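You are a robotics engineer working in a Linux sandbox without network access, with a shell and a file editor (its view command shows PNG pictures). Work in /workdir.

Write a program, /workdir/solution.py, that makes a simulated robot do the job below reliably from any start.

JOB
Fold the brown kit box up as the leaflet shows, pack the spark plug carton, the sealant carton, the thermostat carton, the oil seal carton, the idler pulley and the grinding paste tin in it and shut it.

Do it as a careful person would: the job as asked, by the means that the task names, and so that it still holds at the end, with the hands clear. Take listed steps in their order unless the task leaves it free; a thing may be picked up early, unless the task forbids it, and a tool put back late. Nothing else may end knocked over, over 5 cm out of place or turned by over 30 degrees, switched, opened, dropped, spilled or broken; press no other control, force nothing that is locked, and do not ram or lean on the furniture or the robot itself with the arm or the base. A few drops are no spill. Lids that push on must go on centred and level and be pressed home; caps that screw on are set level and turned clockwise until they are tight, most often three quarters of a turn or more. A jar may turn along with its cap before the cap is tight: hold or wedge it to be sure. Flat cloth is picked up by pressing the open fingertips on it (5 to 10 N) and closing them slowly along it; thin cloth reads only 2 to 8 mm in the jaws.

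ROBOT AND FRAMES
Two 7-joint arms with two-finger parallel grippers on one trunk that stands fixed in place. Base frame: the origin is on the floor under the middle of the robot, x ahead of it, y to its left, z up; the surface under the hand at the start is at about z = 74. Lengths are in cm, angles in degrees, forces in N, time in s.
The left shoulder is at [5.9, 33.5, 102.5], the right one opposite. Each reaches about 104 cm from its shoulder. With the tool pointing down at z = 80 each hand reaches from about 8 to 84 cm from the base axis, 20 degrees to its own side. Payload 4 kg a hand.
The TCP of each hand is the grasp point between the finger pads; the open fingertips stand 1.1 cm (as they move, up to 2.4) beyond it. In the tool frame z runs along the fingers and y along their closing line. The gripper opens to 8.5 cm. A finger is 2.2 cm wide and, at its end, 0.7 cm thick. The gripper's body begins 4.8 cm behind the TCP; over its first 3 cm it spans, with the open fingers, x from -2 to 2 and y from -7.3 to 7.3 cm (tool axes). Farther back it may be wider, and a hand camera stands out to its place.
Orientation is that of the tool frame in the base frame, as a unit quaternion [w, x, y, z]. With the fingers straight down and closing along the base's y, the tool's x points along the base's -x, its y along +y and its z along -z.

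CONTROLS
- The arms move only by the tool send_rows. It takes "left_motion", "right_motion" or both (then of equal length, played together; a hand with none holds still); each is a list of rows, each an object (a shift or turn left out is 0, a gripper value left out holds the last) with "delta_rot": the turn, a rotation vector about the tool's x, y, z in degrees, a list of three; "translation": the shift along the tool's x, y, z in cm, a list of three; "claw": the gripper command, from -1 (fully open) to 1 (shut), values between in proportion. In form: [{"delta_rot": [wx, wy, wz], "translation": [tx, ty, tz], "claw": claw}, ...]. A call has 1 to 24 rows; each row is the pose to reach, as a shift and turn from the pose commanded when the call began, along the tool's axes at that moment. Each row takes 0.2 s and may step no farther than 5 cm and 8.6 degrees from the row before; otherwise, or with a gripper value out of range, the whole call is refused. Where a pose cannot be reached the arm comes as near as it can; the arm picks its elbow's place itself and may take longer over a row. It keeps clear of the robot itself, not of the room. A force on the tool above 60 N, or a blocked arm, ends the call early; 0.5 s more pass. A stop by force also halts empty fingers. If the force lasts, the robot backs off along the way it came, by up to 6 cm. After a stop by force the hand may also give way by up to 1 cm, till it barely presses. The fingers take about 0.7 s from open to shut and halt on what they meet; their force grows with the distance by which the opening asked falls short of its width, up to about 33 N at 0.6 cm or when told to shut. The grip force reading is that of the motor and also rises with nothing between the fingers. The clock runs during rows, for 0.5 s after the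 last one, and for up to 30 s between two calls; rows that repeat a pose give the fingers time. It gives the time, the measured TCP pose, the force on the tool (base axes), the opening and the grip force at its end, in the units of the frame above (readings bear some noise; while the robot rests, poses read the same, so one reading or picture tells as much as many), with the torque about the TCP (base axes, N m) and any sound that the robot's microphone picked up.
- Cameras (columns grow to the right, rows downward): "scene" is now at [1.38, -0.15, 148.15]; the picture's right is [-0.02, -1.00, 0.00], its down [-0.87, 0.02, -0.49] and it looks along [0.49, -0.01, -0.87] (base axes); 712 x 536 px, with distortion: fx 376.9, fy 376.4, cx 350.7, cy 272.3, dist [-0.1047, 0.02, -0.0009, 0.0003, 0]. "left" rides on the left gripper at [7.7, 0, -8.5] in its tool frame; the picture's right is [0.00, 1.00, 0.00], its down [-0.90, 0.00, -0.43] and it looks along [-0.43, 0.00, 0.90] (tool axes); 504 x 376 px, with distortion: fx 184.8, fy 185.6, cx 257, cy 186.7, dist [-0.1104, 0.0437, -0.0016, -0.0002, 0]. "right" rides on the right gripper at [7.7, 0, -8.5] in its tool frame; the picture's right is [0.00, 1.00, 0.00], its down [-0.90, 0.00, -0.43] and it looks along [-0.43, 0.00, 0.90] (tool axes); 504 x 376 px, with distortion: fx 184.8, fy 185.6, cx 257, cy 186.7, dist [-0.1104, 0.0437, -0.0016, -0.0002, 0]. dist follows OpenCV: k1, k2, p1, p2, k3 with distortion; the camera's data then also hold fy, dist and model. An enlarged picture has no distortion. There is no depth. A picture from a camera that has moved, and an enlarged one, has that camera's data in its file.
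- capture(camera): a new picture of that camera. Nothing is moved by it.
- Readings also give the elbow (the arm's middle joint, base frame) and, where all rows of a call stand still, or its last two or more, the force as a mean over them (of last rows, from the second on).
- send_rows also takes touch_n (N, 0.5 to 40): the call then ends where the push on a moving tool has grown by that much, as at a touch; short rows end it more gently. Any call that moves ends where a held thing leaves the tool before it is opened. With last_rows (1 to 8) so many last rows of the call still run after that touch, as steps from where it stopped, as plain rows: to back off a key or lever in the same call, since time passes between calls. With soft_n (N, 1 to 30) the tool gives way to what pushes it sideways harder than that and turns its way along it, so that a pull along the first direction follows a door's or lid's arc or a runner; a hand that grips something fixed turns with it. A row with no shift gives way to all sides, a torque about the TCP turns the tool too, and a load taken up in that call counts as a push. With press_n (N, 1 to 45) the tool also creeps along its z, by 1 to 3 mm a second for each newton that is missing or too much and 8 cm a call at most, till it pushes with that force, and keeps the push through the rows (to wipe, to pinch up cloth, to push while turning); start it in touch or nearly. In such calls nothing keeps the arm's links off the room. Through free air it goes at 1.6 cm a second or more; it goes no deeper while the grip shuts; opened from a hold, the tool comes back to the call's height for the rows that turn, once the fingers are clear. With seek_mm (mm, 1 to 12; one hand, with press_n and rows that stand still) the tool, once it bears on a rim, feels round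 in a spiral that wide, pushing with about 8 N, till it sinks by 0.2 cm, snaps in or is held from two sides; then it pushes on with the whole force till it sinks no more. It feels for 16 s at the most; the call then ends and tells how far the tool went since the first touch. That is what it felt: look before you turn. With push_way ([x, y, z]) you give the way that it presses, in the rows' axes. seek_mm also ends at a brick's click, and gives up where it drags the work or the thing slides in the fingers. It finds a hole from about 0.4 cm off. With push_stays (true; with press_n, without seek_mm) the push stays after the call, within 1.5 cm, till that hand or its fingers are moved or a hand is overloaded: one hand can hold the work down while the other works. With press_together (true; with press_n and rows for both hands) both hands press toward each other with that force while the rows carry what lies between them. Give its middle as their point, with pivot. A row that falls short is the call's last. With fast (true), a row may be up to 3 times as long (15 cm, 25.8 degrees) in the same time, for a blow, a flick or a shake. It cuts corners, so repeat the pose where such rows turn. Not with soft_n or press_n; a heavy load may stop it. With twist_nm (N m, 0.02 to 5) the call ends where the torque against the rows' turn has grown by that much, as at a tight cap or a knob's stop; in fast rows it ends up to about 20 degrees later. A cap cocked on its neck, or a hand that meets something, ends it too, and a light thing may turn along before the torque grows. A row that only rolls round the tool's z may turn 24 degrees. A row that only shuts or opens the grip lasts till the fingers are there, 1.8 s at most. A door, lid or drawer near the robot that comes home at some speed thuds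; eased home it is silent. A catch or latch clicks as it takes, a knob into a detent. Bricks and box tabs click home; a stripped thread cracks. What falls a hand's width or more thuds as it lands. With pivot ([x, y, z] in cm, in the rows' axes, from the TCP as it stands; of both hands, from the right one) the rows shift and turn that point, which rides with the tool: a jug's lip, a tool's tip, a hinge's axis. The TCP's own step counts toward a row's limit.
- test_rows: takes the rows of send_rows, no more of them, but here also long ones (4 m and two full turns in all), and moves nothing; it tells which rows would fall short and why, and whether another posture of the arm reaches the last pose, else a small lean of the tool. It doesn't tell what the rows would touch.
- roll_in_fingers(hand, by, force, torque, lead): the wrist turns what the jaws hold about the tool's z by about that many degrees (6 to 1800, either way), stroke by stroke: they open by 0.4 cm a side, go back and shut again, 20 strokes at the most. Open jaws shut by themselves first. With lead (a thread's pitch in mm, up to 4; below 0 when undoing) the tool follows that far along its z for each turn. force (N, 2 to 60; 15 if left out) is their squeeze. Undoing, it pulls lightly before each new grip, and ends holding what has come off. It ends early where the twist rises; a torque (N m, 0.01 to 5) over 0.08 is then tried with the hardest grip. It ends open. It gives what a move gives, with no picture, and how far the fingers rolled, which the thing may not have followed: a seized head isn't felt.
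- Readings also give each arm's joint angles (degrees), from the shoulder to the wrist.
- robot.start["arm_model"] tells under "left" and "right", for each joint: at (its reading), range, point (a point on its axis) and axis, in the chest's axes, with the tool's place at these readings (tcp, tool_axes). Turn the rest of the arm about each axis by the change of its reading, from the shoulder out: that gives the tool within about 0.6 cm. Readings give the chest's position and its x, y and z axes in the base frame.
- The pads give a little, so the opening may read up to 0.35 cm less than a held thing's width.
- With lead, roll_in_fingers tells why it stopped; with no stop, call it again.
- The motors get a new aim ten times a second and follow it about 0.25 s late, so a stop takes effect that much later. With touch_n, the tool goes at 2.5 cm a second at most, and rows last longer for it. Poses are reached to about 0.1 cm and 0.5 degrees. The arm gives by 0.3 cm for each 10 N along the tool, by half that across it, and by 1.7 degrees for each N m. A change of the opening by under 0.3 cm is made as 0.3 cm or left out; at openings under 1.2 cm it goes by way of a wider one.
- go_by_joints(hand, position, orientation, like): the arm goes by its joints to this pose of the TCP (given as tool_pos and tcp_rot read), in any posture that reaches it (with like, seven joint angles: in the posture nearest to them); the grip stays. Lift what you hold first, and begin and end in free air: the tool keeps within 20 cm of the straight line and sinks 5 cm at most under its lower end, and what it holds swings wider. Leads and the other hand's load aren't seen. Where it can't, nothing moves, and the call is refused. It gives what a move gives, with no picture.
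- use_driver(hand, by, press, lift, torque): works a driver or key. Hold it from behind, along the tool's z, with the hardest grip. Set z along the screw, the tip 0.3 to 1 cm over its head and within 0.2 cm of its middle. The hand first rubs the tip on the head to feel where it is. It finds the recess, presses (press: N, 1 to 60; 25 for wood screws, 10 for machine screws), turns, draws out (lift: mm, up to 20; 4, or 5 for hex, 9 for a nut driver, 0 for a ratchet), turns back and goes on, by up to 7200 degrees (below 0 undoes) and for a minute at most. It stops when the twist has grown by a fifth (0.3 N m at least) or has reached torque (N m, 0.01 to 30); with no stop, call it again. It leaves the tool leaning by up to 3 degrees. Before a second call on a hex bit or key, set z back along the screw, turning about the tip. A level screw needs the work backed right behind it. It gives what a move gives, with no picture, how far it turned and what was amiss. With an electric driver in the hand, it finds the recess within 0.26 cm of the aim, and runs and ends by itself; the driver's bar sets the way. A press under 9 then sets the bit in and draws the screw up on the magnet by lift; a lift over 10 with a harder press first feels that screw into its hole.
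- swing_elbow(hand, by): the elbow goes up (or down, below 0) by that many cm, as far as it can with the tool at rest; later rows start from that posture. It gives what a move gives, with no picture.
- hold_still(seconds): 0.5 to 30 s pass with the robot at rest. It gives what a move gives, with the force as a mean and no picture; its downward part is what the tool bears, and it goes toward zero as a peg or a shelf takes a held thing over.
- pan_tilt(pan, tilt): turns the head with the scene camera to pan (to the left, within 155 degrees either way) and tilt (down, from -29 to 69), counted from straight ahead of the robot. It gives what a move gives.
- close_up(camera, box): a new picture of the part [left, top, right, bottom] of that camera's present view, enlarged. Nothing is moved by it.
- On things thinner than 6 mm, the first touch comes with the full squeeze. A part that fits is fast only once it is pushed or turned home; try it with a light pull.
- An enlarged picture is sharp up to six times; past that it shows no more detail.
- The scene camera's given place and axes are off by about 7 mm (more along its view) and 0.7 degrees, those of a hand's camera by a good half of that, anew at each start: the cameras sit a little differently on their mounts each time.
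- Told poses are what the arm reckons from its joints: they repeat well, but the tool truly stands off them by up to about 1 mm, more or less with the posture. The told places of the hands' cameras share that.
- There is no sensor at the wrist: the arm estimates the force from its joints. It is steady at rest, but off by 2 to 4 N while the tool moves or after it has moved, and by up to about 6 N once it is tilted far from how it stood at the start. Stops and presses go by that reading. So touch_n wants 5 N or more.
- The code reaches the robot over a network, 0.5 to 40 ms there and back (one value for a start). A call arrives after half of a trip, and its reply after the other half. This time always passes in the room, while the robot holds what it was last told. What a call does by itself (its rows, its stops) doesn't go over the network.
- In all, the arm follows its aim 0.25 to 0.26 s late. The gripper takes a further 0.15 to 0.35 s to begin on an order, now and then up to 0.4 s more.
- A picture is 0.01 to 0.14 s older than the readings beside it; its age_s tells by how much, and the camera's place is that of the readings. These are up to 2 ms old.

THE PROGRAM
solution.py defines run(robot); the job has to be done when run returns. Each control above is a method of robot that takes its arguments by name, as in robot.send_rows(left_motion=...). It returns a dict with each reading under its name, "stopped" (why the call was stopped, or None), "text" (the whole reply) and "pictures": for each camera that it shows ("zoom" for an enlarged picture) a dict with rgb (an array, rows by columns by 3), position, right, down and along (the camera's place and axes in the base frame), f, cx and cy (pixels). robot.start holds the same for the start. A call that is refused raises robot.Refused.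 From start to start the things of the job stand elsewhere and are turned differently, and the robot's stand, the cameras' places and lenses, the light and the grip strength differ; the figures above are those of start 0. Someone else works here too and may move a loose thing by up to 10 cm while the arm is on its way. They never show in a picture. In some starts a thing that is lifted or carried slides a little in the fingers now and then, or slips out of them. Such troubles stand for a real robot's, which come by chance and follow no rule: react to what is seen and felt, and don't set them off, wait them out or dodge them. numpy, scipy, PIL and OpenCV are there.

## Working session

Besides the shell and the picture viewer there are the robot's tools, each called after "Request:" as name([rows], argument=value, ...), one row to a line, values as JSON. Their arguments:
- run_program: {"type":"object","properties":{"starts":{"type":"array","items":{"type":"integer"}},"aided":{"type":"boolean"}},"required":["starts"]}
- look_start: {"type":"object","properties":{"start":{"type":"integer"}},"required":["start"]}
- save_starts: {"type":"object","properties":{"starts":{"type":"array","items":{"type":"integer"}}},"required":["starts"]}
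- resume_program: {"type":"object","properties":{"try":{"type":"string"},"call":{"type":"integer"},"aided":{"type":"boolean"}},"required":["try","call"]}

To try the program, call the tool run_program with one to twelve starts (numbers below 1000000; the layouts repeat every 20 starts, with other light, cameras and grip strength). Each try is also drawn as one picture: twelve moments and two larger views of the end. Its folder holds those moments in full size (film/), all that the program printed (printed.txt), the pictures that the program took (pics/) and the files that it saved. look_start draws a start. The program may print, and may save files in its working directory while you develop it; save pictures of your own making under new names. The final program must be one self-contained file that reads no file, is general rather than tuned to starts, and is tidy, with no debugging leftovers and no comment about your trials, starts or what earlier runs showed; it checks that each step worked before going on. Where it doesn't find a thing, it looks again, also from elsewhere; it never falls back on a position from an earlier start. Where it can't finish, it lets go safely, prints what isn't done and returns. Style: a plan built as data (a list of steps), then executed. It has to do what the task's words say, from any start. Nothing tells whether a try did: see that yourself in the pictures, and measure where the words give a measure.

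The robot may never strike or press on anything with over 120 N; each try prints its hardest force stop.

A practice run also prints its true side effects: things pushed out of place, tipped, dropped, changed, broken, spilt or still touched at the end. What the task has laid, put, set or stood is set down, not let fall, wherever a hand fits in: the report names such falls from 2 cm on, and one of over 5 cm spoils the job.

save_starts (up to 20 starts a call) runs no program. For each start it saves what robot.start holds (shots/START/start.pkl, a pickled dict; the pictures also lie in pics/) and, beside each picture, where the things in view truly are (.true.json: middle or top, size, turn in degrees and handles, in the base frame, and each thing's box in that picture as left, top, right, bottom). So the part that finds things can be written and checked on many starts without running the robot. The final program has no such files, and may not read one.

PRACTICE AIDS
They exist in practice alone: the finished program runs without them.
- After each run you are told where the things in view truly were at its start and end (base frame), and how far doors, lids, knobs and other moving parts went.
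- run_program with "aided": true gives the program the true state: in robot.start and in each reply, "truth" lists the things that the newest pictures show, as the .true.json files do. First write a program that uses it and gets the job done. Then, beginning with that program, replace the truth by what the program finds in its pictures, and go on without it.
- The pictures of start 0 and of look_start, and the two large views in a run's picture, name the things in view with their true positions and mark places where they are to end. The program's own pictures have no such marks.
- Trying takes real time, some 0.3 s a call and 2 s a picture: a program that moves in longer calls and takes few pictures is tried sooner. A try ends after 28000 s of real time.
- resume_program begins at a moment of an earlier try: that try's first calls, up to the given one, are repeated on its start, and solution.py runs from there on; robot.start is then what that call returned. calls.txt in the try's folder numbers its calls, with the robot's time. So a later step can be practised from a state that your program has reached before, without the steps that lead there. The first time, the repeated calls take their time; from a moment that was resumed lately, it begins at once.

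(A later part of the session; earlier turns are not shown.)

```bash
cd /workdir; cat src/c_arms.py src/d_work.py src/g_right.py src/h_run.py
```

```text
# ---------------------------------------------------------------- the arms

SHOULDERS = {hand: vec(5.9, 33.5 * SIDE[hand], 102.5) for hand in HANDS}
SHUT, WIDE = 0.0, 8.5
WRIST = 31.0


def tip_reach(width):
    """How far the fingertips stand beyond the TCP at this opening."""
    return np.sqrt(5.7 ** 2 - (3.7 - (WIDE - width) / 2) ** 2) - 3.235


class Pose(namedtuple('Pose', 'tcp axes width')):
    """A hand's TCP, its tool axes and its opening."""

    def tip(self):
        return self.tcp + self.axes[:, 2] * tip_reach(self.width)

    def wrist(self):
        return self.tcp - self.axes[:, 2] * WRIST

    def shifted(self, by):
        return self._replace(tcp=self.tcp + by)

    def opened(self, width):
        return self._replace(width=width)

    def turned(self, axis, angle):
        return tip_at(self.tip(), turn(axis, angle) @ self.axes, self.width)

    def placed(self, frame):
        return Pose(frame.world(self.tcp), frame.axes() @ self.axes, self.width)

    def body(self):
        return self.tcp + hand_points(round(self.width * 2) / 2) @ self.axes.T


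def tip_at(tip, axes, width=SHUT):
    return Pose(np.asarray(tip, float) - axes[:, 2] * tip_reach(width), axes, width)


class Block(namedtuple('Block', 'origin axes low high')):
    """Something that the hands keep clear of."""

    def gap(self, points):
        local = (points - self.origin) @ self.axes
        beyond = np.maximum(np.subtract(self.low, local), local - self.high)
        return np.min(np.linalg.norm(np.maximum(beyond, 0), axis=-1) + np.minimum(beyond.max(-1), 0))


@lru_cache(maxsize=None)
def hand_pieces(width):
    """Points that fill a gripper, its camera and its wrist, piece by piece, in the tool frame."""
    def piece(*spans):
        steps = [np.linspace(a, b, max(2, int(abs(b - a) / 1.2) + 1)) for a, b in spans]
        return np.stack(np.meshgrid(*steps), -1).reshape(-1, 3)

    def column(radius, start, end):
        return np.array([(radius * cos(a), radius * sin(a), z)
                         for a in range(0, 360, 20) for z in np.arange(start, end, -1.2)])

    tip, share = tip_reach(width), width / WIDE
    pieces = [piece((-5.8, 0), (-2.2, 2.2), (-11.6, -7.8)), piece((2, 9.5), (-1.8, 1.8), (-10.3, -6.7)),
              piece((0, 7.5), (-4.7, 4.7), (-17.1, -13.6)), column(3.75, -8.6, -13.6), column(4.6, -13.6, -35.6),
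              piece((-1.95, 1.95), (-6.1 - 1.2 * share, 6.1 + 1.2 * share), (-8.1, -6.1)),
              piece((-1.95, 1.95), (-4.5 - 2.5 * share, 4.5 + 2.5 * share), (-5.1, -4.4))]
    for s in (-1, 1):
        pieces += [piece((-1.1, 1.1), (s * width / 2, s * (width / 2 + 1.25)), (tip - 3.8, tip)),
                   piece((-1.35, 1.35), (s * width / 2, s * (2.9 + 3.3 * share)), (-3.6, -2.4))]
    return pieces


@lru_cache(maxsize=None)
def hand_points(width):
    return np.concatenate(hand_pieces(width))


def in_reach(hand, pose, margin=0.5):
    return 26 + margin < np.linalg.norm(pose.wrist() - SHOULDERS[hand]) < 71.5 - margin


def swing(hand, bearing):
    """How far this bearing of a hand's camera is from the middle of the wrist's range."""
    return abs(wrapped(bearing - 110 * SIDE[hand]))


def attitude(hand, axes):
    """A hand's lean as a level rotation vector, and its camera's bearing from the arm's own side."""
    axis = np.cross(-Z, axes[:, 2])
    lean = axis * np.arccos(np.clip(-axes[2, 2], -1, 1)) / max(np.linalg.norm(axis), 1e-9)
    bearing = heading(Rotation.from_rotvec(-lean).apply(axes[:, 0]))
    return np.r_[np.degrees(lean[:2]), wrapped(bearing - 90 * SIDE[hand])]


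def between(hand, start, end, count):
    """Even steps from one pose to another; the camera swings by way of the arm's own side."""
    first, last = attitude(hand, start.axes), attitude(hand, end.axes)
    poses = []
    for share in np.arange(1, count + 1) / count:
        lean_x, lean_y, bearing = first + (last - first) * share
        axes = turn(Z, bearing) @ upright(Y * SIDE[hand])
        axes = Rotation.from_rotvec(np.radians([lean_x, lean_y, 0])).as_matrix() @ axes
        poses.append(Pose(start.tcp + (end.tcp - start.tcp) * share, axes, end.width))
    return poses


class Arms:
    """The robot's controls, with paths given as lists of poses."""

    def __init__(self, robot):
        self.robot, self.now = robot, robot.start
        self.aims = {hand: self.measured(hand) for hand in HANDS}
        self.leaflet = None
        self.clicks = 0

    def call(self, control, **arguments):
        try:
            reply = getattr(self.robot, control)(**arguments)
        except self.robot.Refused as refusal:
            raise Trouble(f'{control} was refused: {refusal}') from refusal
        if 'left_tool_pos' in reply:
            self.now = reply
        self.clicks += sum(line.count('click') for line in re.findall(r'heard:.*', reply['text']))
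        return reply

    def measured(self, hand):
        w, x, y, z = self.now[hand + '_tcp_rot']
        width = float(np.clip(self.now[hand + '_width'], SHUT, WIDE))
        return Pose(vec(*self.now[hand + '_tool_pos']), Rotation.from_quat([x, y, z, w]).as_matrix(), width)

    def force(self, hand):
        return vec(*self.now[hand + '_ft_force'])

    def settle(self, *hands):
        """Count further moves of these hands from where they truly stand."""
        for hand in hands:
            self.aims[hand] = self.measured(hand).opened(self.aims[hand].width)

    def eased(self, hand, pose):
        """The pose, leant about its fingertips no more than the reach and the leaflet ask for."""
        for lean in sorted(range(-40, 41), key=abs):
            trial = pose.turned(Y, lean) if lean else pose
            if in_reach(hand, trial, 0) and (self.leaflet is None or self.leaflet.gap(trial.body()) > 0.6):
                return trial
        raise Trouble(f'the {hand} hand cannot get to {pose.tip().round(1)}')

    def spread(self, paths, step, angle):
        """Rows for paths that are played together; a shorter path waits at its end."""
        rows, last = {hand: [] for hand in paths}, dict(self.aims)
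        for i in range(max(map(len, paths.values()))):
            keys = {hand: path[min(i, len(path) - 1)] for hand, path in paths.items()}
            count = 1
            for hand, key in keys.items():
                change = attitude(hand, key.axes) - attitude(hand, last[hand].axes)
                count = max(count, np.linalg.norm(key.tcp - last[hand].tcp) / step,
                            (np.hypot(*change[:2]) + abs(change[2])) / angle)
            for hand, key in keys.items():
                rows[hand] += between(hand, last[hand], key, int(np.ceil(count - 1e-6)))
            last.update(keys)
        return rows

    def keep_apart(self, rows):
        def gap(left, right):
            if np.linalg.norm(left.tcp - right.tcp) > 45:
                return np.inf
            return cKDTree(left.body()).query(right.body(), distance_upper_bound=3)[0].min()

        least = min(0.9, gap(*(self.aims[hand] for hand in HANDS)) - 0.1)
        for poses in zip(*(rows.get(hand) or repeat(self.aims[hand]) for hand in HANDS)):
            if gap(*poses) < least:
                raise Trouble('the hands would meet')

    def move(self, paths, step=4.5, carrying=False, **options):
        rows = {hand: [self.eased(hand, pose) for pose in poses]
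                for hand, poses in self.spread(paths, step, 8.0).items()}
        rows = self.spread(rows, 4.95, 8.55)
        self.keep_apart(rows)
        total = len(next(iter(rows.values())))
        for batch in np.array_split(np.arange(total), -(-total // 24)):
            before = dict(self.aims)
            stop = self.send({hand: [poses[i] for i in batch] for hand, poses in rows.items()}, options)
            if stop and (carrying or 'held thing' not in stop):
                raise Trouble(stop)
            if stop:
                done = batch[0] + min(int(re.search(r'row (\d+)', stop).group(1)), len(batch)) - 1
                rest = {hand: rows[hand][done:] if hand in rows else [before[hand]] for hand in HANDS}
                return self.move(rest, 4.95, **options)

    def lower(self, hand, pose, slack, **options):
        """Come down gently to a pose; a touch may end the way no more than slack before it."""
        try:
            self.move({hand: [pose]}, step=1.0, touch_n=12, **options)
        except Trouble as trouble:
            if 'held thing' in str(trouble) or np.linalg.norm(self.measured(hand).tcp - pose.tcp) > slack:
                raise

    def send(self, rows, options):
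        """One call of rows. Gives why it was stopped, if it was."""
        motions = {}
        for hand, poses in rows.items():
            tcp, axes, _ = self.aims[hand]
            motions[hand + '_motion'] = [
                {'translation': ((pose.tcp - tcp) @ axes).tolist(),
                 'delta_rot': np.degrees(Rotation.from_matrix(axes.T @ pose.axes).as_rotvec()).tolist(),
                 'claw': float(np.clip(1 - 2 * pose.width / WIDE, -1, 1))} for pose in poses]
        reply = self.call('send_rows', **motions, **options)
        self.aims.update({hand: poses[-1] for hand, poses in rows.items()})
        stop = reply['stopped'] or ('a pose was out of reach' if re.search('short|reach', reply['text']) else None)
        if stop:
            self.settle(*HANDS)
        return stop

# ---------------------------------------------------------------- what is known of the table

def at(x, y, z, axes, width=SHUT):
    return tip_at(vec(x, y, z), axes, width)


def own_side(hand):
    return Y * SIDE[hand]


def aside(hand):
    """Where a hand waits, in the box frame, so that the box can be seen."""
    return at(0, 34 if hand == 'left' else -23, 14, upright(own_side(hand)))


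def parked(hand):
    """Where a hand waits, in the base frame, so that the whole table can be seen."""
    return at(30, 46 * SIDE[hand], TABLE + 18, upright(own_side(hand)))


class Work:
    """The arms, the cameras and what they have found."""

    def __init__(self, robot):
        self.arms = Arms(robot)
        self.mounts = {camera: np.zeros(6) for camera in ('scene',) + HANDS}
        self.tables = {}
        self.overview = self.box = self.edge = self.leaflet = self.station = self.first_side = None
        self.angles, self.loose = {}, set()
        self.parts, self.vacant, self.fumbled = {}, {name: [] for name in PARTS}, Counter()
        self.held = self.suspect = None

    def move(self, paths, frame=None, **options):
        """Play paths that are given in the box frame, or in another frame on the table."""
        frame = frame or self.box
        self.arms.move({hand: [pose.placed(frame) for pose in path] for hand, path in paths.items()}, **options)

    def route(self, hand, goal):
        """A way through free air to a pose in the base frame: over the box, and round the leaflet."""
        start = self.arms.aims[hand]
        ends = self.box.local([start.tip(), goal.tip()])
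        over_lid = self.angles.get('back wall') and ends[:, 1].max() > 9 and ends[:, 1].min() < 30
        height = max(self.corners()[:, 2].max() + 4.5 if over_lid else 9, ends[:, 2].min())
        ways = []
        for pose, end in zip((start, goal), ends):
            high = pose.shifted(Z * max(0, height - end[2]))
            ways.append([high] + [high.shifted(-X * (end[0] - 14))] * int(end[0] > 20))
        return ways[0] + ways[1][::-1] + [goal]

    def travel(self, goals, **options):
        self.arms.move({hand: self.route(hand, goal) for hand, goal in goals.items()}, **options)
        self.arms.settle(*goals)

    def stand_aside(self, *hands):
        self.travel({hand: aside(hand).opened(self.arms.aims[hand].width).placed(self.box) for hand in hands})

    def view(self, camera, around=None):
        """A new picture; with points to show, an enlarged one of the scene camera."""
        if around is None:
            picture = self.arms.call('capture', camera=camera)['pictures'][camera]
        else:
            pixels = self.overview.pixels(around)
            window = np.clip([pixels.min(0), pixels.max(0)], 0, self.overview.size - 1)
            picture = self.arms.call('close_up', camera=camera, box=window.round().astype(int).ravel().tolist())
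            picture = picture['pictures']['zoom']
        view = View(picture, camera, self.mounts[camera], self.tables.get(camera))
        self.tables[camera] = view.table
        for hand in HANDS:
            pose = self.arms.measured(hand)
            for piece in hand_pieces(round(pose.width * 2) / 2)[(5 if hand == camera else 0):]:
                view.paint(view.hidden, pose.tcp + piece @ pose.axes.T)
            if camera == 'scene':
                joints = np.array([pose.wrist(), self.arms.now[hand + '_elbow']])
                view.paint(view.hidden, (joints[:, None] + 6.5 * np.r_[np.eye(3), -np.eye(3)]).reshape(-1, 3))
        view.hidden = cv2.dilate(view.hidden, np.ones((9, 9), np.uint8))
        if around is None and camera == 'scene':
            self.overview = view
        return view

    def survey(self):
        """A view of the whole table."""
        self.travel({hand: parked(hand) for hand in HANDS})
        return self.view('scene')

    def corners(self):
        return np.concatenate([folded(name, panel.outline, self.angles) for name, panel in PANELS.items()])

    def close_view(self):
        margin = 4 * np.r_[np.eye(3), -np.eye(3)]
        return self.view('scene', self.box.world((self.corners()[:, None] + margin).reshape(-1, 3)))

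    def look(self):
        """Find the box again, far and wide if need be. Gives the view."""
        for wide in (False, True):
            if wide:
                guess = search_box(self.view('scene'), self.box, self.angles, 14, 33)
                self.box, known = guess, self.box
            view = self.close_view()
            place, agreement = fit_box(view, self.box, self.angles, self.loose)
            if agreement > 0.6 or (wide and agreement > 0.35):
                self.box = place
                return view
        self.box = known
        raise Trouble('the box is not to be seen as it should be')

    def confirm(self, name, rest, slack, hanging=None):
        """Stand aside, and see that a panel's hinge has come to rest near an angle. Gives its angle.

        Hanging are the angles that the fold gives to panels which hang on this one.
        """
        self.stand_aside(*HANDS)
        before, after = self.angles, {**self.angles, **(hanging or {}), name: rest}
        unsure = {panel for panel in after if after[panel] != before.get(panel)}
        self.angles, self.loose = after, self.loose | unsure
        views = [self.look(), self.view('left' if PANELS[name].hinge[1] > 0 else 'right')]
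        if PANELS[name].parent == 'lid':
            # The lid sinks a little each time that it is held down.
            before['back wall'] = after['back wall'] = hinge_angle(views, self.box, after, after, 'back wall')
        seen = hinge_angle(views, self.box, before, after, name)
        if abs(seen - rest) > slack:
            self.angles = {**(after if seen > rest / 2 else before), name: seen}
            raise Trouble(f'the {name} stands at {seen:.0f} degrees')
        self.loose -= unsure | {name}
        return seen

    def blocks(self, but, lid_down=False):
        """The box, the leaflet and the parts, but for one."""
        angles = {**self.angles, 'back wall': 0} if lid_down else self.angles
        blocks = [self.arms.leaflet]
        for name, place in self.parts.items():
            half = vec(*PARTS[name][:2], 0) / 2 * (1 if PARTS[name].band else 0.85)
            if name != but:
                blocks.append(Block(place.world(0 * Z), place.axes(), -half, half + Z * PARTS[name].height))
        for name, panel in PANELS.items():
            if angles.get(name) or (angles.get('back wall') and name == 'lid'):
                origin, *ends = self.box.world(folded(name, [(0, 0), (1, 0), (0, 1)], angles))
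                x, y = ends - origin
                low, high = np.min(panel.outline, 0), np.max(panel.outline, 0)
                blocks.append(Block(origin, np.stack([x, y, np.cross(x, y)], 1), (*low, -0.15), (*high, 0.15)))
        return blocks

# ---------------------------------------------------------------- parts that have tumbled

def on_card(work, points):
    """Which points are over the tray or over its open lid."""
    x, y, _ = np.moveaxis(work.box.local(points), -1, 0)
    return (np.abs(x) < 10) & (y > -7.3) & (y < 27)


def look_down(work, name, outward=0.0):
    """A view from straight above a part's place, where its height does not shift it."""
    hand = nearer_hand(work, name)
    tip = work.parts[name].world(19 * Z) + (outward - 7.7) * own_side(hand)
    work.travel({hand: tip_at(tip, upright(own_side(hand)), WIDE), OTHER[hand]: parked(OTHER[hand])})
    return work.view(hand)


def spot_patch(work, view, name, span):
    """Look for a part's colours in a view, and note their place. Gives the size of the patch, if any."""
    near = work.parts[name]
    patches = [(place, size) for place, size in find_patches(view, PARTS[name], near, span, partial(on_card, work))
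               if on_table(work, place.world(0 * Z))
               and all(place.away(work.parts[other]) > 1.8 for other in PARTS if PARTS[other].band is None and other != name)]
    work.parts[name], size = min(patches, key=lambda patch: patch[0].away(near), default=(near, None))
    return size


def lies_clear(work, name):
    """Whether a part lies on the bare table, and against nothing."""
    points = work.parts[name].world(np.vstack([footprint(name), 0 * Z]) + Z)
    return not on_card(work, points[-1]) and min(block.gap(points) for block in work.blocks(name)) > 0.3


def lay_flat(work, name, size):
    """Take a part as it lies, and set it down on a free spot; one that is on edge is tipped over there."""
    def cost(grip):
        across = grip.bearing % 180 > 0
        poses = [grip_pose(work, name, grip, place, spare) for spare in (grip.spare, size[across] - part.width)]
        gap = min(block.gap(pose.body()) for block in blocks for pose in poses)
        return (10 * max(0, 0.3 - gap) + 0.6 * abs(grip.depth - middle) + 0.03 * abs(grip.lean) + 0.2 * abs(grip.shift)
                + across - 0.3 * (poses[0].width - poses[1].width) + 20 * (not in_reach(hand, poses[0])))

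    part, place, hand = PARTS[name], work.parts[name], nearer_hand(work, name)
    # A part's weight presses the open lid down.
    blocks = work.blocks(name, lid_down=on_card(work, place.world(0 * Z)) and not in_box(work, place))
    middle = (part.width if size[0] < part.height + 0.7 else part.height) / 2
    options = product(range(0, 360, 90), (-18, 0, 18), shifts(part), (1, 1.6, 2.4, 3.2, 4.8), (1.2, 3.6))
    grip = min((Grip(bearing, lean, 0, shift, depth, size[bearing % 180 > 0] + spare - part.width)
                for bearing, lean, shift, depth, spare in options
                if size[bearing % 180 > 0] < WIDE - 1 and swing(hand, place.yaw + bearing) <= 100), key=cost)
    work.survey()
    work.travel({hand: hover(work, name, grip)})
    if take(work, name, hand, grip, 3.5) < (part.width + part.height) / 2 - 0.1:
        work.parts[name], level = place._replace(yaw=180), Grip(0, 0, 50 * SIDE[hand], grip.shift, 2.5, 0)
    else:
        level = grip._replace(depth=0.6)
    carry(work, name, hand, level, free_spot(work, name, hand, level), 4.5)


def right_part(work):
    """See how the part lies that was last fumbled, and lay it flat and free if it is not."""
    if not work.suspect:
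        return
    (name, misfit), work.suspect = work.suspect, None
    for _ in range(3):
        view = look_down(work, name, 8)
        if not (spot_part(work, view, name, work.parts[name], 16) or spot_patch(work, view, name, 25)):
            return
        view = look_down(work, name)
        flat = not misfit and spot_part(work, view, name, work.parts[name], 3, 0.08)
        # A part that looks flat may yet lean on what it touches: it is taken now for one, now for the other.
        if flat and (lies_clear(work, name) or work.fumbled[name] % 2 == 0):
            return
        size = spot_patch(work, view, name, 9)
        if not size:
            return
        lay_flat(work, name, size)
        misfit = False

# ---------------------------------------------------------------- the plan

# A step that fails is tried again after its repairs.
Step = namedtuple('Step', 'name skill arguments repairs', defaults=[(), ()])
TRIES = 6
FAULTS = (Trouble, ValueError, IndexError, cv2.error)
PLAN_ANEW = (find_things, choose_station, clear_the_way)
BRING_BACK = (find_things, partial(clear_the_way, slack=0.7), partial(move_blank, slack=1.8))
PLAN = [
    Step('find the blank', find_blank),
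    Step('find the table edge and the leaflet', find_surroundings),
    Step('find the parts', find_things),
    Step('choose where to fold', choose_station),
    Step('clear the way', clear_the_way),
    Step('raise the first side wall', raise_side_wall, (True,), PLAN_ANEW),
    Step('find the parts again', find_things),
    Step('clear the way again', clear_the_way),
    Step('move the blank', move_blank, (), (find_things, clear_the_way)),
    Step('raise the second side wall', raise_side_wall, (False,), BRING_BACK),
    Step('fold the far front ear in', fold_ear, ('right', 1), BRING_BACK),
    Step('fold the near front ear in', fold_ear, ('right', -1), BRING_BACK),
    Step('fold the far back ear in', fold_ear, ('left', 1), BRING_BACK),
    Step('fold the near back ear in', fold_ear, ('left', -1), BRING_BACK),
    Step('roll the front wall over the ears', close_front, (), BRING_BACK),
    Step('fold the back wall up', fold_back_wall, (), BRING_BACK),
    Step('fold the near wing', fold_wing, (-1,), BRING_BACK),
    Step('fold the far wing', fold_wing, (1,), BRING_BACK),
    Step('fold the flap', fold_flap, (), BRING_BACK),
    *(Step(f'pack the {name}', pack, (name,)) for name in SLOTS),
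    Step('see that all is packed', check_contents, (), (pack_the_rest,)),
    Step('shut the lid', shut_lid)]


def recover(work):
    """Put back what is still held, let go of the card, and bring the hands clear."""
    arms = work.arms
    arms.call('hold_still', seconds=1)
    arms.settle(*HANDS)
    if work.held:
        (name, hand, start), work.held = work.held, None
        pose = arms.measured(hand)
        gripped, lifted = pose.width > EMPTY and arms.aims[hand].width == SHUT, pose.tcp[2] > start.tcp[2] + 1
        work.fumbled[name] += 1
        work.suspect = (name, gripped and not lifted)
        if gripped and lifted:
            work.travel({hand: start.shifted(3.5 * Z)})
            arms.lower(hand, start, 3)
        work.parts[name] = Place(*arms.measured(hand).tip()[:2], 0)
    for hand in HANDS:
        pose = arms.measured(hand)
        if pose.width > 0.12:
            pose = pose.opened(min(WIDE, pose.width + 1.5))
        arms.move({hand: [pose] * 3 + [pose.shifted(Z * max(0, TABLE + 12 - pose.tip()[2]))]})
    if work.box:
        work.stand_aside(*HANDS)


def attempt(work, step):
    for repairs in [()] + [step.repairs] * (TRIES - 1):
        try:
            for skill in (turn_wrists, right_part, *repairs):
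                skill(work)
            step.skill(work, *step.arguments)
            return True
        except FAULTS as fault:
            print(f'{step.name}: {fault}')
        try:
            recover(work)
        except FAULTS as fault:
            print(f'clearing the hands: {fault}')
    return False


def run(robot):
    work = Work(robot)
    for number, step in enumerate(PLAN):
        if not attempt(work, step):
            print('Not done:', '; '.join(left.name for left in PLAN[number:]))
            return
    print('The box is folded, packed and shut.')
```

```bash
cd /workdir; cat src/e_ready.py src/f_fold.py; cat dev/mk.py dev/off.py dev/show.py dev/log.sh; ls dev
```

```text
# ---------------------------------------------------------------- getting ready

POSTURE = [-48, 50, -115, 106, -136, -98, 19]
# Where fingers come down beside the blank, in the box frame.
FINGER_ROOM = [(0, -22.5), (0, 36.2)] + [(s * x, y) for s in (-1, 1)
                                         for x, y in ((17.8, 23), (19, 0), (19, 10.5), (19, -10.5))]
BLANK = cKDTree(np.concatenate([along_outline(panel.outline, 0.7)[0] for panel in PANELS.values()]))


def turn_wrists(work):
    """Bring each arm that is not in it into the posture in which the hand can turn and lean freely."""
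    def wrong(hand):
        return arms.now[hand + '_joint angles'][5] > 0

    arms = work.arms
    for hand in filter(wrong, HANDS):
        high = arms.aims[hand].shifted(Z * (104 - arms.aims[hand].tcp[2]))
        arms.move({hand: [high, Pose(vec(36, 28 * SIDE[hand], 104), high.axes, SHUT)]})
    for hand, (ahead, out) in product(HANDS, ((36, 28), (42, 31), (39, 24), (46, 28))):
        if wrong(hand):
            x, y, z, w = Rotation.from_matrix(upright(own_side(hand))).as_quat().tolist()
            with suppress(Trouble):
                arms.call('go_by_joints', hand=hand, position=[ahead, out * SIDE[hand], 104],
                          orientation=[w, x, y, z], like=POSTURE)
            arms.settle(hand)
    if any(map(wrong, HANDS)):
        raise Trouble('a wrist has not turned over')


def find_blank(work):
    """Find the flat blank, and use it to learn how the three cameras truly sit."""
    work.arms.call('pan_tilt', pan=-5, tilt=54)
    work.arms.move({hand: [parked(hand)] for hand in HANDS})
    overview = work.view('scene')
    work.box = search_box(overview, Place(54, -10, 0), {}, 26, 54)
    views = [overview, work.close_view()]
    for camera, tips in ((own_side, {'left': (0, 25, 17), 'right': (0, -11, 17)}),
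                         (lambda hand: -X, {'left': (-9, 19, 9), 'right': (-9, -12, 9)})):
        work.travel({hand: tip_at(work.box.world(tips[hand]), upright(camera(hand))) for hand in HANDS})
        views += [work.view(hand) for hand in HANDS]
    box, mounts, agreement = calibrate(views, work.box)
    if agreement < 0.35:
        raise Trouble('the cameras do not agree about the blank')
    work.box, work.mounts = box, mounts


def find_surroundings(work):
    """Find the table's edge and the leaflet."""
    view = work.survey()
    work.edge = find_table_edge(view, work.box)[1]
    work.leaflet = find_leaflet(view, work.box)[1]
    slope = work.leaflet.axes() @ turn(Y, 27)
    work.arms.leaflet = Block(work.leaflet.world(0 * Z), slope, (0, -21.5, 0), (6, 21.5, 31))


def find_things(work):
    """See where the box and the six parts lie now."""
    view = work.survey()
    work.look()
    for name in PARTS:
        locate(work, name, view)


def edge_risk(work, place, point):
    """A panel is lifted from the table or from clear beyond its edge, but not from right at the edge."""
    overhang = -work.edge.local(place.world((*point, 0)))[0]
    return max(0, min(overhang + 3.2, 1.8 - overhang))


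def leaflet_risk(work, place, points):
    x, y, _ = work.leaflet.local(place.world(np.c_[points, np.zeros(len(points))])).T
    gap = np.hypot(np.minimum(x, 0), np.maximum(np.abs(y) - 21, 0)) - np.maximum(x, 0) * (np.abs(y) < 21)
    return 0.3 * max(0, 3.5 - gap.min()) + 4 * max(0, 1.3 - gap.min())


def wall_risk(work, place, side):
    if side < 0:
        return 3 * edge_risk(work, place, (-16, 0))
    return leaflet_risk(work, place, [(19.5, 0)]) + 0.3 * max(0, place.x - 55)


def glide(start, end):
    """The places that the blank passes on its way."""
    count = int(start.away(end) / 1.5 + abs(end.yaw - start.yaw) / 3) + 1
    return [Place(*p) for p in np.linspace(start, end, count + 1)]


def room_left(work, station, points):
    """How far these points on the table are from the blank's way and from the fingers' room."""
    flat = [place.local(points)[..., :2] for place in glide(work.box, station)]
    fingers = np.minimum(cKDTree(FINGER_ROOM).query(flat[-1])[0],
                         np.linalg.norm(flat[0] - (19 * work.first_side, 0), axis=-1))
    return np.minimum(BLANK.query(flat)[0].min(0) - 1.0, fingers - 2.6)


def in_the_way(work, station, slack=0.0):
    return [name for name, place in work.parts.items()
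            if room_left(work, station, place.world(footprint(name, 1.6))).min() < -slack]


def choose_station(work):
    """Choose the wall that is raised first, and the place to which the blank is then moved by it."""
    def risk(place):
        floor = work.edge.local(place.world([(-10.65, -8, 0), (-10.65, 8, 0), (-11.4, 23, 0)]))[:, 0].min()
        return (3 * edge_risk(work, place, (-14.7, 23)) + 4 * max(0, 1.2 - floor)
                + (wall_risk(work, place, -1) if work.first_side > 0 else 0)
                + leaflet_risk(work, place, [(19.5, y) for y in range(-12, 13, 3)] + [(18.2, 23)])
                + 0.5 * max(0, place.x - 55) + 0.3 * max(0, 44 - place.x)
                + 0.008 * (place.y + 9) ** 2 + 0.006 * place.yaw ** 2 + 0.01 * place.away(work.box))

    work.first_side = min((-1, 1), key=lambda side: wall_risk(work, work.box, side) + 0.2 * side)
    places = [Place(*p) for p in product(np.arange(39, 58, 0.5), range(-17, -1), range(-9, 10, 3))]
    least = np.inf
    for cost, place in sorted((risk(place), place) for place in places):
        if cost >= least:
            break
        cost += 0.6 * len(in_the_way(work, place))
        if cost < least:
            least, work.station = cost, place


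def free_table(work, name):
    """Points of the table, and which of them are bare and out of the way once this part is lifted."""
    tones, points = work.overview.plan(Place(52, -5, 0), 0, 36, 66, 1.0)
    bare = neutral(tones) & (np.abs(warmth(tones)) < 0.13) & (tones[..., 1] > -0.6)
    bare &= work.overview.shows(work.overview.pixels(points))
    bare |= cKDTree(work.parts[name].world(footprint(name))).query(points)[0] < 3
    bare &= work.edge.local(points)[..., 0] > 0
    bare = cv2.erode(bare.astype(np.uint8), np.ones((3, 3)), borderValue=0) > 0
    return points, bare & (room_left(work, work.station, points) > 0.8)


def free_spot(work, name, hand, grip):
    """The nearest free place for a part at which the hand has room to set it down."""
    place, outline, blocks = work.parts[name], footprint(name, 1.0), work.blocks(name)
    points, free = free_table(work, name)
    taken = cKDTree(points[~free])
    yaws = [yaw for yaw in place.yaw + np.arange(-90, 91, 15) if swing(hand, yaw + grip.bearing) <= 100]
    spots = [Place(x, y, yaw) for yaw in yaws for x, y, _ in points[free][
        taken.query(points[free][:, None] + outline @ turn(Z, yaw).T)[0].min(1) > 0.75]]
    spots.sort(key=lambda spot: spot.away(place) + 0.08 * abs(spot.yaw - place.yaw))
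    for room, spot in product((3.2, 1.5), spots):
        rim, pose = spot.world(outline), grip_pose(work, name, grip, spot, 2.6)
        if (in_reach(hand, pose) and blocks[0].gap(rim) > 3 + room
                and all(block.gap(rim + Z) > room and block.gap(pose.body()) > 1 for block in blocks)):
            return spot
    raise Trouble(f'there is no free spot for the {name}')


def clear_the_way(work, slack=0.0):
    """Set aside the parts that lie where the blank or the fingers have to go."""
    for name in in_the_way(work, work.station, slack):
        hand = nearer_hand(work, name)
        grip = sight(work, name, hand)
        level = grip._replace(side=0)
        spot = free_spot(work, name, hand, level)
        take(work, name, hand, grip)
        carry(work, name, hand, level, spot)
        sight(work, name, hand, level)
        work.stand_aside(hand)
    if in_the_way(work, work.station, slack):
        raise Trouble('a part is still in the way')

# ---------------------------------------------------------------- folding

WALLS = {-1: 'near wall', 1: 'far wall'}


def holding(hand, spot, z, lean=25):
    return at(*spot, z, upright(own_side(hand), own_side(hand), lean))


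def leaning(angle, camera=-1):
    """Fingers that close along y, with the wrist leant toward the lid's side."""
    return turn(-X, angle) @ upright(camera * X)


def take_places(work, hand, first, spot, lean=25):
    """One hand goes to its first pose while the other comes to press the card down at a spot."""
    other, before = OTHER[hand], work.box
    work.travel({hand: first.shifted(Z * max(0, 9 - first.tip()[2])).placed(before),
                 other: holding(other, spot, 9, lean).placed(before)})
    work.look()
    if work.box.away(before) > 2 or abs(work.box.yaw - before.yaw) > 8:
        raise Trouble('the box has been moved')
    work.move({hand: [first], other: [holding(other, spot, 1.5, lean)]}, step=2.0, touch_n=14)
    work.move({other: [holding(other, spot, z, lean) for z in (0.3, -1.0)]})
    if work.arms.force(other)[2] < 8:
        raise Trouble(f'the {other} hand does not bear on the card')


def check_grip(work, hand, name):
    if not 0.12 < work.arms.measured(hand).width < 0.7:
        raise Trouble(f'the {name} is not in the fingers')


def beside(name, camera):
    """Makes poses of the shut fingers by their distance out from a panel's hinge and their height."""
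    panel = PANELS[name]
    hinge, out = vec(*panel.hinge, 0), vec(*panel.out, 0)
    return lambda r, z, tilt=0: tip_at(hinge + out * r + Z * z, turn(np.cross(out, Z), tilt) @ upright(camera))


def lift_edge(work, hand, pose, length, spot, top=44):
    """Lift a flat panel's edge by the friction of the fingertips."""
    edge = pose(length, 0).placed(work.box).tip()
    low = -0.1 if work.edge.local(edge)[0] < -0.5 else -0.6
    take_places(work, hand, pose(length + 1.6, 1.5, 8), spot)
    inward = [pose(length + r, z, 8) for r, z in ((1.6, 0.3), (1.6, low), (0.66, low), (-0.14, low), (-0.94, low))]
    angles = (0, 3, 7, *np.linspace(12, top, 7), top, top, top)
    work.move({hand: inward + [pose(length * cos(a) - 0.94, length * sin(a), 8) for a in angles]})


def peel(work, hand, pose, length, spot, top=44):
    """Lift a flat panel's edge, then get the fingertips under it and push it up."""
    lift_edge(work, hand, pose, length, spot, top)
    under = [pose(length + r, z) for r, z in ((0.8, 3.5), (2.2, 1.4), (2, 0.1), (1, 0.1))]
    onward = [pose(length * cos(a) - 0.275 - 0.005 * a, 0.1 + length * (sin(a) - sin(15)))
              for a in (15, 20, 27, 35, 45, 58)]
    work.move({hand: under + onward})


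def crease(work, hand, name, length, bend, spot, camera=None):
    """Fold a panel well past its place and keep it there a while, as it springs back."""
    pose, radius = beside(name, own_side(hand) if camera is None else camera), length - 1.05

    def bent(angle):
        return pose(radius * cos(angle) + 0.15 * sin(angle) + 0.66,
                    min(radius - 0.8, 0.15 + radius * sin(angle) - 0.15 * cos(angle)))

    peel(work, hand, pose, length, spot)
    work.move({hand: [bent(a) for a in np.linspace(95, bend, 8)] + [bent(bend)] * 16})
    work.move({hand: [bent(a) for a in np.linspace(bend, 95, 4)[1:]] + [pose(2.2, length + 1.5)]})


def raise_side_wall(work, first):
    side = work.first_side if first else -work.first_side
    crease(work, 'right', WALLS[side], 5.35, 182, (-6 * side, 1))
    ears = [name for name, panel in PANELS.items() if panel.parent == WALLS[side]]
    work.confirm(WALLS[side], 89, 12, dict.fromkeys(ears, -35))
    work.loose.update(ears)


def move_blank(work, slack=0.6):
    """Take the blank by its standing wall and bring it to the station."""
    def grip(z, width):
        return at(10.65 * work.first_side, 0, z, upright(own_side('right')), width)

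    if work.box.away(work.station) < slack and abs(work.box.yaw - work.station.yaw) < 3 * slack:
        return
    work.travel({'right': grip(9, 3.5).placed(work.box)})
    work.look()
    held = grip(2.6, SHUT)
    work.move({'right': [grip(9, 3.5), held.opened(3.5)] + [held] * 4})
    check_grip(work, 'right', 'wall')
    way = [held.shifted(0.4 * Z).placed(place) for place in glide(work.box, work.station)]
    work.arms.move({'right': way + [held.placed(work.station)] * 2})
    work.box = work.station
    work.move({'right': [held.opened(3.5)] * 3 + [grip(9, 3.5)]})
    work.stand_aside('right')
    work.look()
    if work.box.away(work.station) > 1 or abs(work.box.yaw - work.station.yaw) > 3:
        raise Trouble('the blank is not at the station')


def fold_ear(work, hand, side):
    """Sweep the inner finger round a side wall's ear. Each hand does the ears of its own side."""
    end = SIDE[hand]

    def pose(out, along, width=4.2, z=2.0):
        return at(side * (10.65 + out + width / 2), end * (7.82 + along), z,
                  upright(own_side(hand), own_side(hand), 25), width)

    take_places(work, hand, pose(6, 1.5, 1.5), (0, -4 * end))
    sweep = [pose(*point) for point in (
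        (5, 2.8, 2.4), (4, 3.8, 3.3), (2.7, 4.9), (1.4, 5.4), (0.2, 5.4), (-1, 5, 4.2, 1.8), (-1.9, 4.2, 4.2, 1.8),
        (-2.6, 3.2), (-3.1, 1.85, 4.2, 2.3), (-3.1, 0.6, 4.2, 2.5), (-3.1, -0.6, 3.7, 2.3), (-2.8, -1.7, 3.1),
        (-2.1, -2.7, 2.4), (-1.7, -3.1, 1.85))]
    work.move({hand: sweep + sweep[-1:] * 10})
    work.move({hand: [pose(-3, -2.2), pose(-3.2, -1.5), pose(-3.2, 1), pose(-3.2, 3), pose(-3.2, 5, 4.2, 8)]})
    work.confirm(f"{'near' if side < 0 else 'far'} {'front' if end < 0 else 'back'} ear", 88, 25)


def straddle(y, z, width, lean, x=4.5):
    """The right hand open across the front wall, given by the tip of its outer finger."""
    return at(x, y + width / 2 * cos(lean), z + width / 2 * sin(lean), turn(X, lean) @ upright(X), width)


def raise_front_wall(work):
    """Stand the inner wall up, take it in the fingers and swing the front wall up by it."""
    def pose(r, z, tilt=0):
        return beside('inner wall', X)(r - 0.33, z, tilt)

    def grip(angle, lean, width, along=3.0, back=0.0):
        return at(0, -back - 8.15 - 5.97 * cos(angle) + along * sin(lean), 0.2 + 5.97 * sin(angle) + along * cos(lean),
                  leaning(lean, 1), width)

    peel(work, 'right', pose, 5.35, (0, 3.5), top=50)
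    push = [pose(r, z) for r, z in ((0.5, 3.6), (-1.5, 3.4), (-3, 2.6), (-3, 2.6), (-3, 2.6), (-1, 3.6), (1.5, 6.5))]
    work.move({'right': push + [grip(0, 0, 6, 7, 1)] * 2 + [grip(0, 0, 6, 3, 1)] + [grip(0, 0, SHUT)] * 5})
    check_grip(work, 'right', 'inner wall')
    work.move({'right': [grip(a, 0.2 * a, SHUT) for a in (6, 14, 24, 36, 48, 60, 72, 84, 84, 84, 84, 84)]})
    work.angles.update({'front wall': 50, 'wall top': 45, 'inner wall': 45})
    work.loose.update(('front wall', 'wall top', 'inner wall'))
    work.arms.clicks = 0
    work.move({'right': [grip(84, 17, 4)] * 3 + [grip(70, 14, 4, 5), grip(60, 10, 4, 7.5), at(0, -18.5, 12, upright(X), 4),
                                                 straddle(-19, 6, 5, 58), straddle(-17, 3.5, 5, 58)]})


def latch_front_wall(work):
    """Roll the inner wall over the ears, then press on the top and squeeze till its tabs click in."""
    def pinch(width, z=1.5):
        return at(4.5, -8.3 + max(width, 0.93) / 2, z, upright(X), width)

    def press(z, y=-7.9):
        return at(-6.5, y, z, upright(Y, unit(vec(-0.5, 1, 0)), 32))

    work.move({'right': [straddle(-12, 3.7, 5, 58), straddle(-10, 4.3, 5, 58)]
               + [straddle(-8.3, 4.5, width, 58) for width in (5, 4.5, 4, 3.5, 3.2, 3.2)]})
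    work.move({'right': [straddle(-8.3, *key) for key in (
        (4.3, 2.8, 45), (4.0, 2.4, 30), (3.6, 2.1, 15), (3.0, 2.1, 0), (2.0, 2.1, 0), (1.5, 2.1, 0))]})
    work.move({'left': [holding('left', spot, z) for spot, z in (((0, 3.5), 1), ((-2, 4), 8), ((-6.5, 4), 8))]})
    work.arms.settle('left')
    work.move({'left': [press(z) for z in (8.5, 7, 6.2, 5.0, 4.2, 3.5, 3.5)]})
    for _ in range(6):
        work.move({'right': [pinch(1.5)] * 3 + [pinch(SHUT)] * 5})
        work.move({'right': [pinch(1.5)] * 4})
        if work.arms.clicks >= 2:
            break
    work.move({'left': [press(8), press(9, 4)]})
    work.move({'right': [pinch(2.4)] * 3 + [pinch(4, 3), pinch(4, 8)]})


def close_front(work):
    if work.angles.get('front wall', 0) < 30:
        raise_front_wall(work)
    else:
        take_places(work, 'right', straddle(-17, 3.5, 5, 58), (0, 3.5))
    latch_front_wall(work)
    work.confirm('front wall', 90, 9, {'wall top': 85, 'inner wall': 95})
    if work.arms.clicks < 2:
        raise Trouble('the tabs have not clicked in')


def on_lid(back, lid, along, inward, x=0.0):
    """A point by its distance along the lid from the hinge, and off the lid's inner face."""
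    return vec(x, 8.16 + 5.32 * cos(back) + along * cos(back + lid) - inward * sin(back + lid),
               0.15 + 5.32 * sin(back) + along * sin(back + lid) + inward * cos(back + lid))


def fold_back_wall(work):
    """Swing the back wall upright by the flap's edge, then lay the lid back for its wings to be folded.

    A light pull keeps the lid's own hinge straight.
    """
    def grip(angle, width=SHUT, lean=42, back=0.0):
        axes = leaning(min(lean, 90 - angle))
        return tip_at(on_lid(angle, 0, 15.25 + min(0.3, angle / 40), 0) - 2 * axes[:, 2] + back * Y, axes, width)

    pose, clear = beside('flap', -X), grip(15, 3.2)
    lift_edge(work, 'left', pose, 4.35, (0, 16.5))
    work.move({'left': [pose(5.2, 3.5), pose(6.5, 4)]})
    work.angles['flap'] = 19
    work.loose.update(('lid', 'flap', 'near wing', 'far wing'))
    take_places(work, 'left', grip(0, 3.2, 30, 3.5), (2, 1.5), lean=18)
    work.move({'left': [grip(0, 3.2, back=back) for back in (2, 1, 0)] + [grip(0)] * 4})
    check_grip(work, 'left', 'flap')
    work.move({'left': [grip(a) for a in (3, *range(8, 93, 7), 92)]})
    work.move({'left': [grip(a) for a in np.linspace(85, 0, 13)] + [grip(0)] * 11})
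    work.move({'left': [grip(8), grip(15)] + [clear] * 3 + [clear.shifted(-5 * clear.axes[:, 2])]})
    work.angles['back wall'] = work.confirm('back wall', 15, 9)
    work.loose.add('back wall')


def fold_wing(work, side):
    name = 'near wing' if side < 0 else 'far wing'
    crease(work, 'left', name, 4.5, 170, (-4 * side, 21.5))
    work.confirm(name, 93, 11)


def fold_flap(work):
    crease(work, 'left', 'flap', 4.35, 115, (0, 16.5), camera=-X)
    work.angles['flap'] = work.confirm('flap', 64, 25)


def shut_lid(work):
    """The left hand swings the lid over and presses it home; the right one tucks the flap in."""
    def push(back, lid, along=11):
        return tip_at(on_lid(back, lid, along, -0.5), leaning(50 - 0.3 * lid))

    def steady(z, y=-7.35):
        return at(0, y, z, leaning(-55, 1))

    def tuck(lid, flap, along=2.3):
        point = on_lid(90, lid, 15.25 + along * cos(flap) + 0.15 * sin(flap), along * sin(flap) - 0.15 * cos(flap))
        return tip_at(point + vec(0, -0.38, -0.54), leaning(-55, 1))

    work.travel({'left': at(0, 34, 10, leaning(45)).placed(work.box), 'right': steady(9).placed(work.box)})
    work.look()
    work.move({'left': [at(0, 33, 4, leaning(45)), at(0, 31, 0.8, leaning(48))],
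               'right': [steady(z) for z in (9, 7, 6, 5.3)]})
    work.move({'left': [at(0, y, 0.8, leaning(48)) for y in (29, 27.3)] + [push(a, 0, 13.3) for a in range(8, 45, 6)]})
    work.move({'left': [push(52, 0, 12)] + [push(a, 0) for a in (60, 68, 76, 84, 90)]
               + [push(90, a) for a in (10, 20, 30, 36, 42, 48)]})
    work.move({'right': [steady(7, -9), steady(7, -14)]})
    work.move({'left': [push(90, a) for a in (56, 64, 69, 69)]})
    work.move({'right': [tuck(69, 50, 3.2)] + [tuck(69, flap) for flap in (70, 90, 105, 115, 115)]})
    work.move({'left': [push(90, a) for a in (72, 75, 78, 80, 80)], 'right': [tuck(a, 115) for a in (71, 73, 75, 77, 77)]})
    work.move({'right': [tuck(77, 115).shifted(vec(0, -2, 0.3)), steady(9, -15)]})
    work.move({'left': [push(90, a) for a in (84, 88, 91)] + [push(90, 93)] * 15})
    work.move({'left': [push(90, 93).shifted(Z * z) for z in (0.5, 1, 2, 4, 8)]})
    work.angles['back wall'] = 89
    work.loose.clear()
    work.confirm('lid', 92, 6, {'flap': 87})
# usage: mk.py [final] ['dict(...)' options] [state.pkl] [extra.py]
import sys,glob,base64,pickle,py_compile
src=''.join(open(f).read() for f in sorted(glob.glob('/workdir/src/*.py')))
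if 'final' not in sys.argv:
    opt='{}'; st=None; extra=''
    for a in sys.argv[1:]:
        if a.endswith('.pkl'): b=open(a,'rb').read(); st=base64.b64encode(b).decode(); print('resume at call',pickle.loads(b)[1])
        elif a.endswith('.py'): extra+=open(a).read()
        else: opt=f'dict({a})'
    src+=f'\nOPT={opt}\nSTATE={st!r}\n'+open('/workdir/dev/wrap.py').read()+extra
open('/workdir/solution.py','w').write(src); py_compile.compile('/workdir/solution.py',doraise=True)
# offline helpers: exec the source, load saved views
import glob,pickle,sys,time
exec(''.join(open(f).read() for f in sorted(glob.glob('/workdir/src/*.py'))))
np.set_printoptions(precision=2,suppress=True,linewidth=200)
def load(f):
    d=pickle.load(open(f,'rb'))
    v=View(dict(d['pic'],rgb=cv2.imdecode(d['png'],1)),d['camera'],d['mount'],d['tables'].get(d['camera'])); v.hidden=cv2.imdecode(d['hidden'],0); v.d=d; v.f=f
    v.zoom=d['camera']=='scene' and d['pic'].get('dist') is None
    return v
def files(*pats): return [f for p in pats for f in sorted(glob.glob(f'/workdir/runs/{p}/view*.pkl'))]
def bgr(v): return np.ascontiguousarray(np.asarray(v.picture['rgb'])[...,::-1])
# show.py run_dir out.png k1 k2 ... : montage of saved views
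import sys,pickle,cv2,numpy as np
d=sys.argv[1]; ims=[]
for k in sys.argv[3:]:
    dd=d
    if ':' in k: dd,k=k.split(':'); dd='runs/'+dd
    v=pickle.load(open(f'{dd}/view{int(k):03}.pkl','rb'))
    im=cv2.imdecode(v['png'],1)[...,::-1].copy()
    s=min(660/im.shape[1],500/im.shape[0]); im=cv2.resize(im,None,fx=s,fy=s,interpolation=cv2.INTER_AREA)
    c=np.zeros((500,660,3),np.uint8); c[:im.shape[0],:im.shape[1]]=im[:500,:660]
    cv2.putText(c,f"{k} {v['camera']} {v['step']}",(5,15),0,0.5,(0,255,255),1); ims.append(c)
n=3 if len(ims)>4 else 2
while len(ims)%n: ims.append(np.zeros_like(ims[0]))
cv2.imwrite(sys.argv[2],np.vstack([np.hstack(ims[i:i+n]) for i in range(0,len(ims),n)]))
# log.sh n [pattern]: condensed logs of the last n runs
for d in $(ls -d /workdir/runs/* | tail -${1:-1}); do echo $d; python3 /workdir/dev/cond.py $d "$2"; done
arm_const.py
cond.py
dry.py
e1.py
e10.py
e11.py
e12.py
e13.py
e14.py
e15.py
e16.py
e17.py
e2.py
e3.py
e4.py
e5.py
e6.py
e7.py
e8.py
e9.py
ed.py
fake.py
final_066.py
final_082.py
home.py
job0.py
job1.py
lib.py
log.sh
mk.py
mk.sh
off.py
pack.py
pack2.py
pack3.py
show.py
src_082
t1.py
t10.py
t11.py
t12.py
t2.py
t3.py
t4.py
t5.py
t5s.py
t6.py
t7.py
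t8.py
t9.py
tops.py
tum.sh
tv.py
tv2.py
tv3.py
wrap.py
x1.py
x_drop.py
x_latch.py
```

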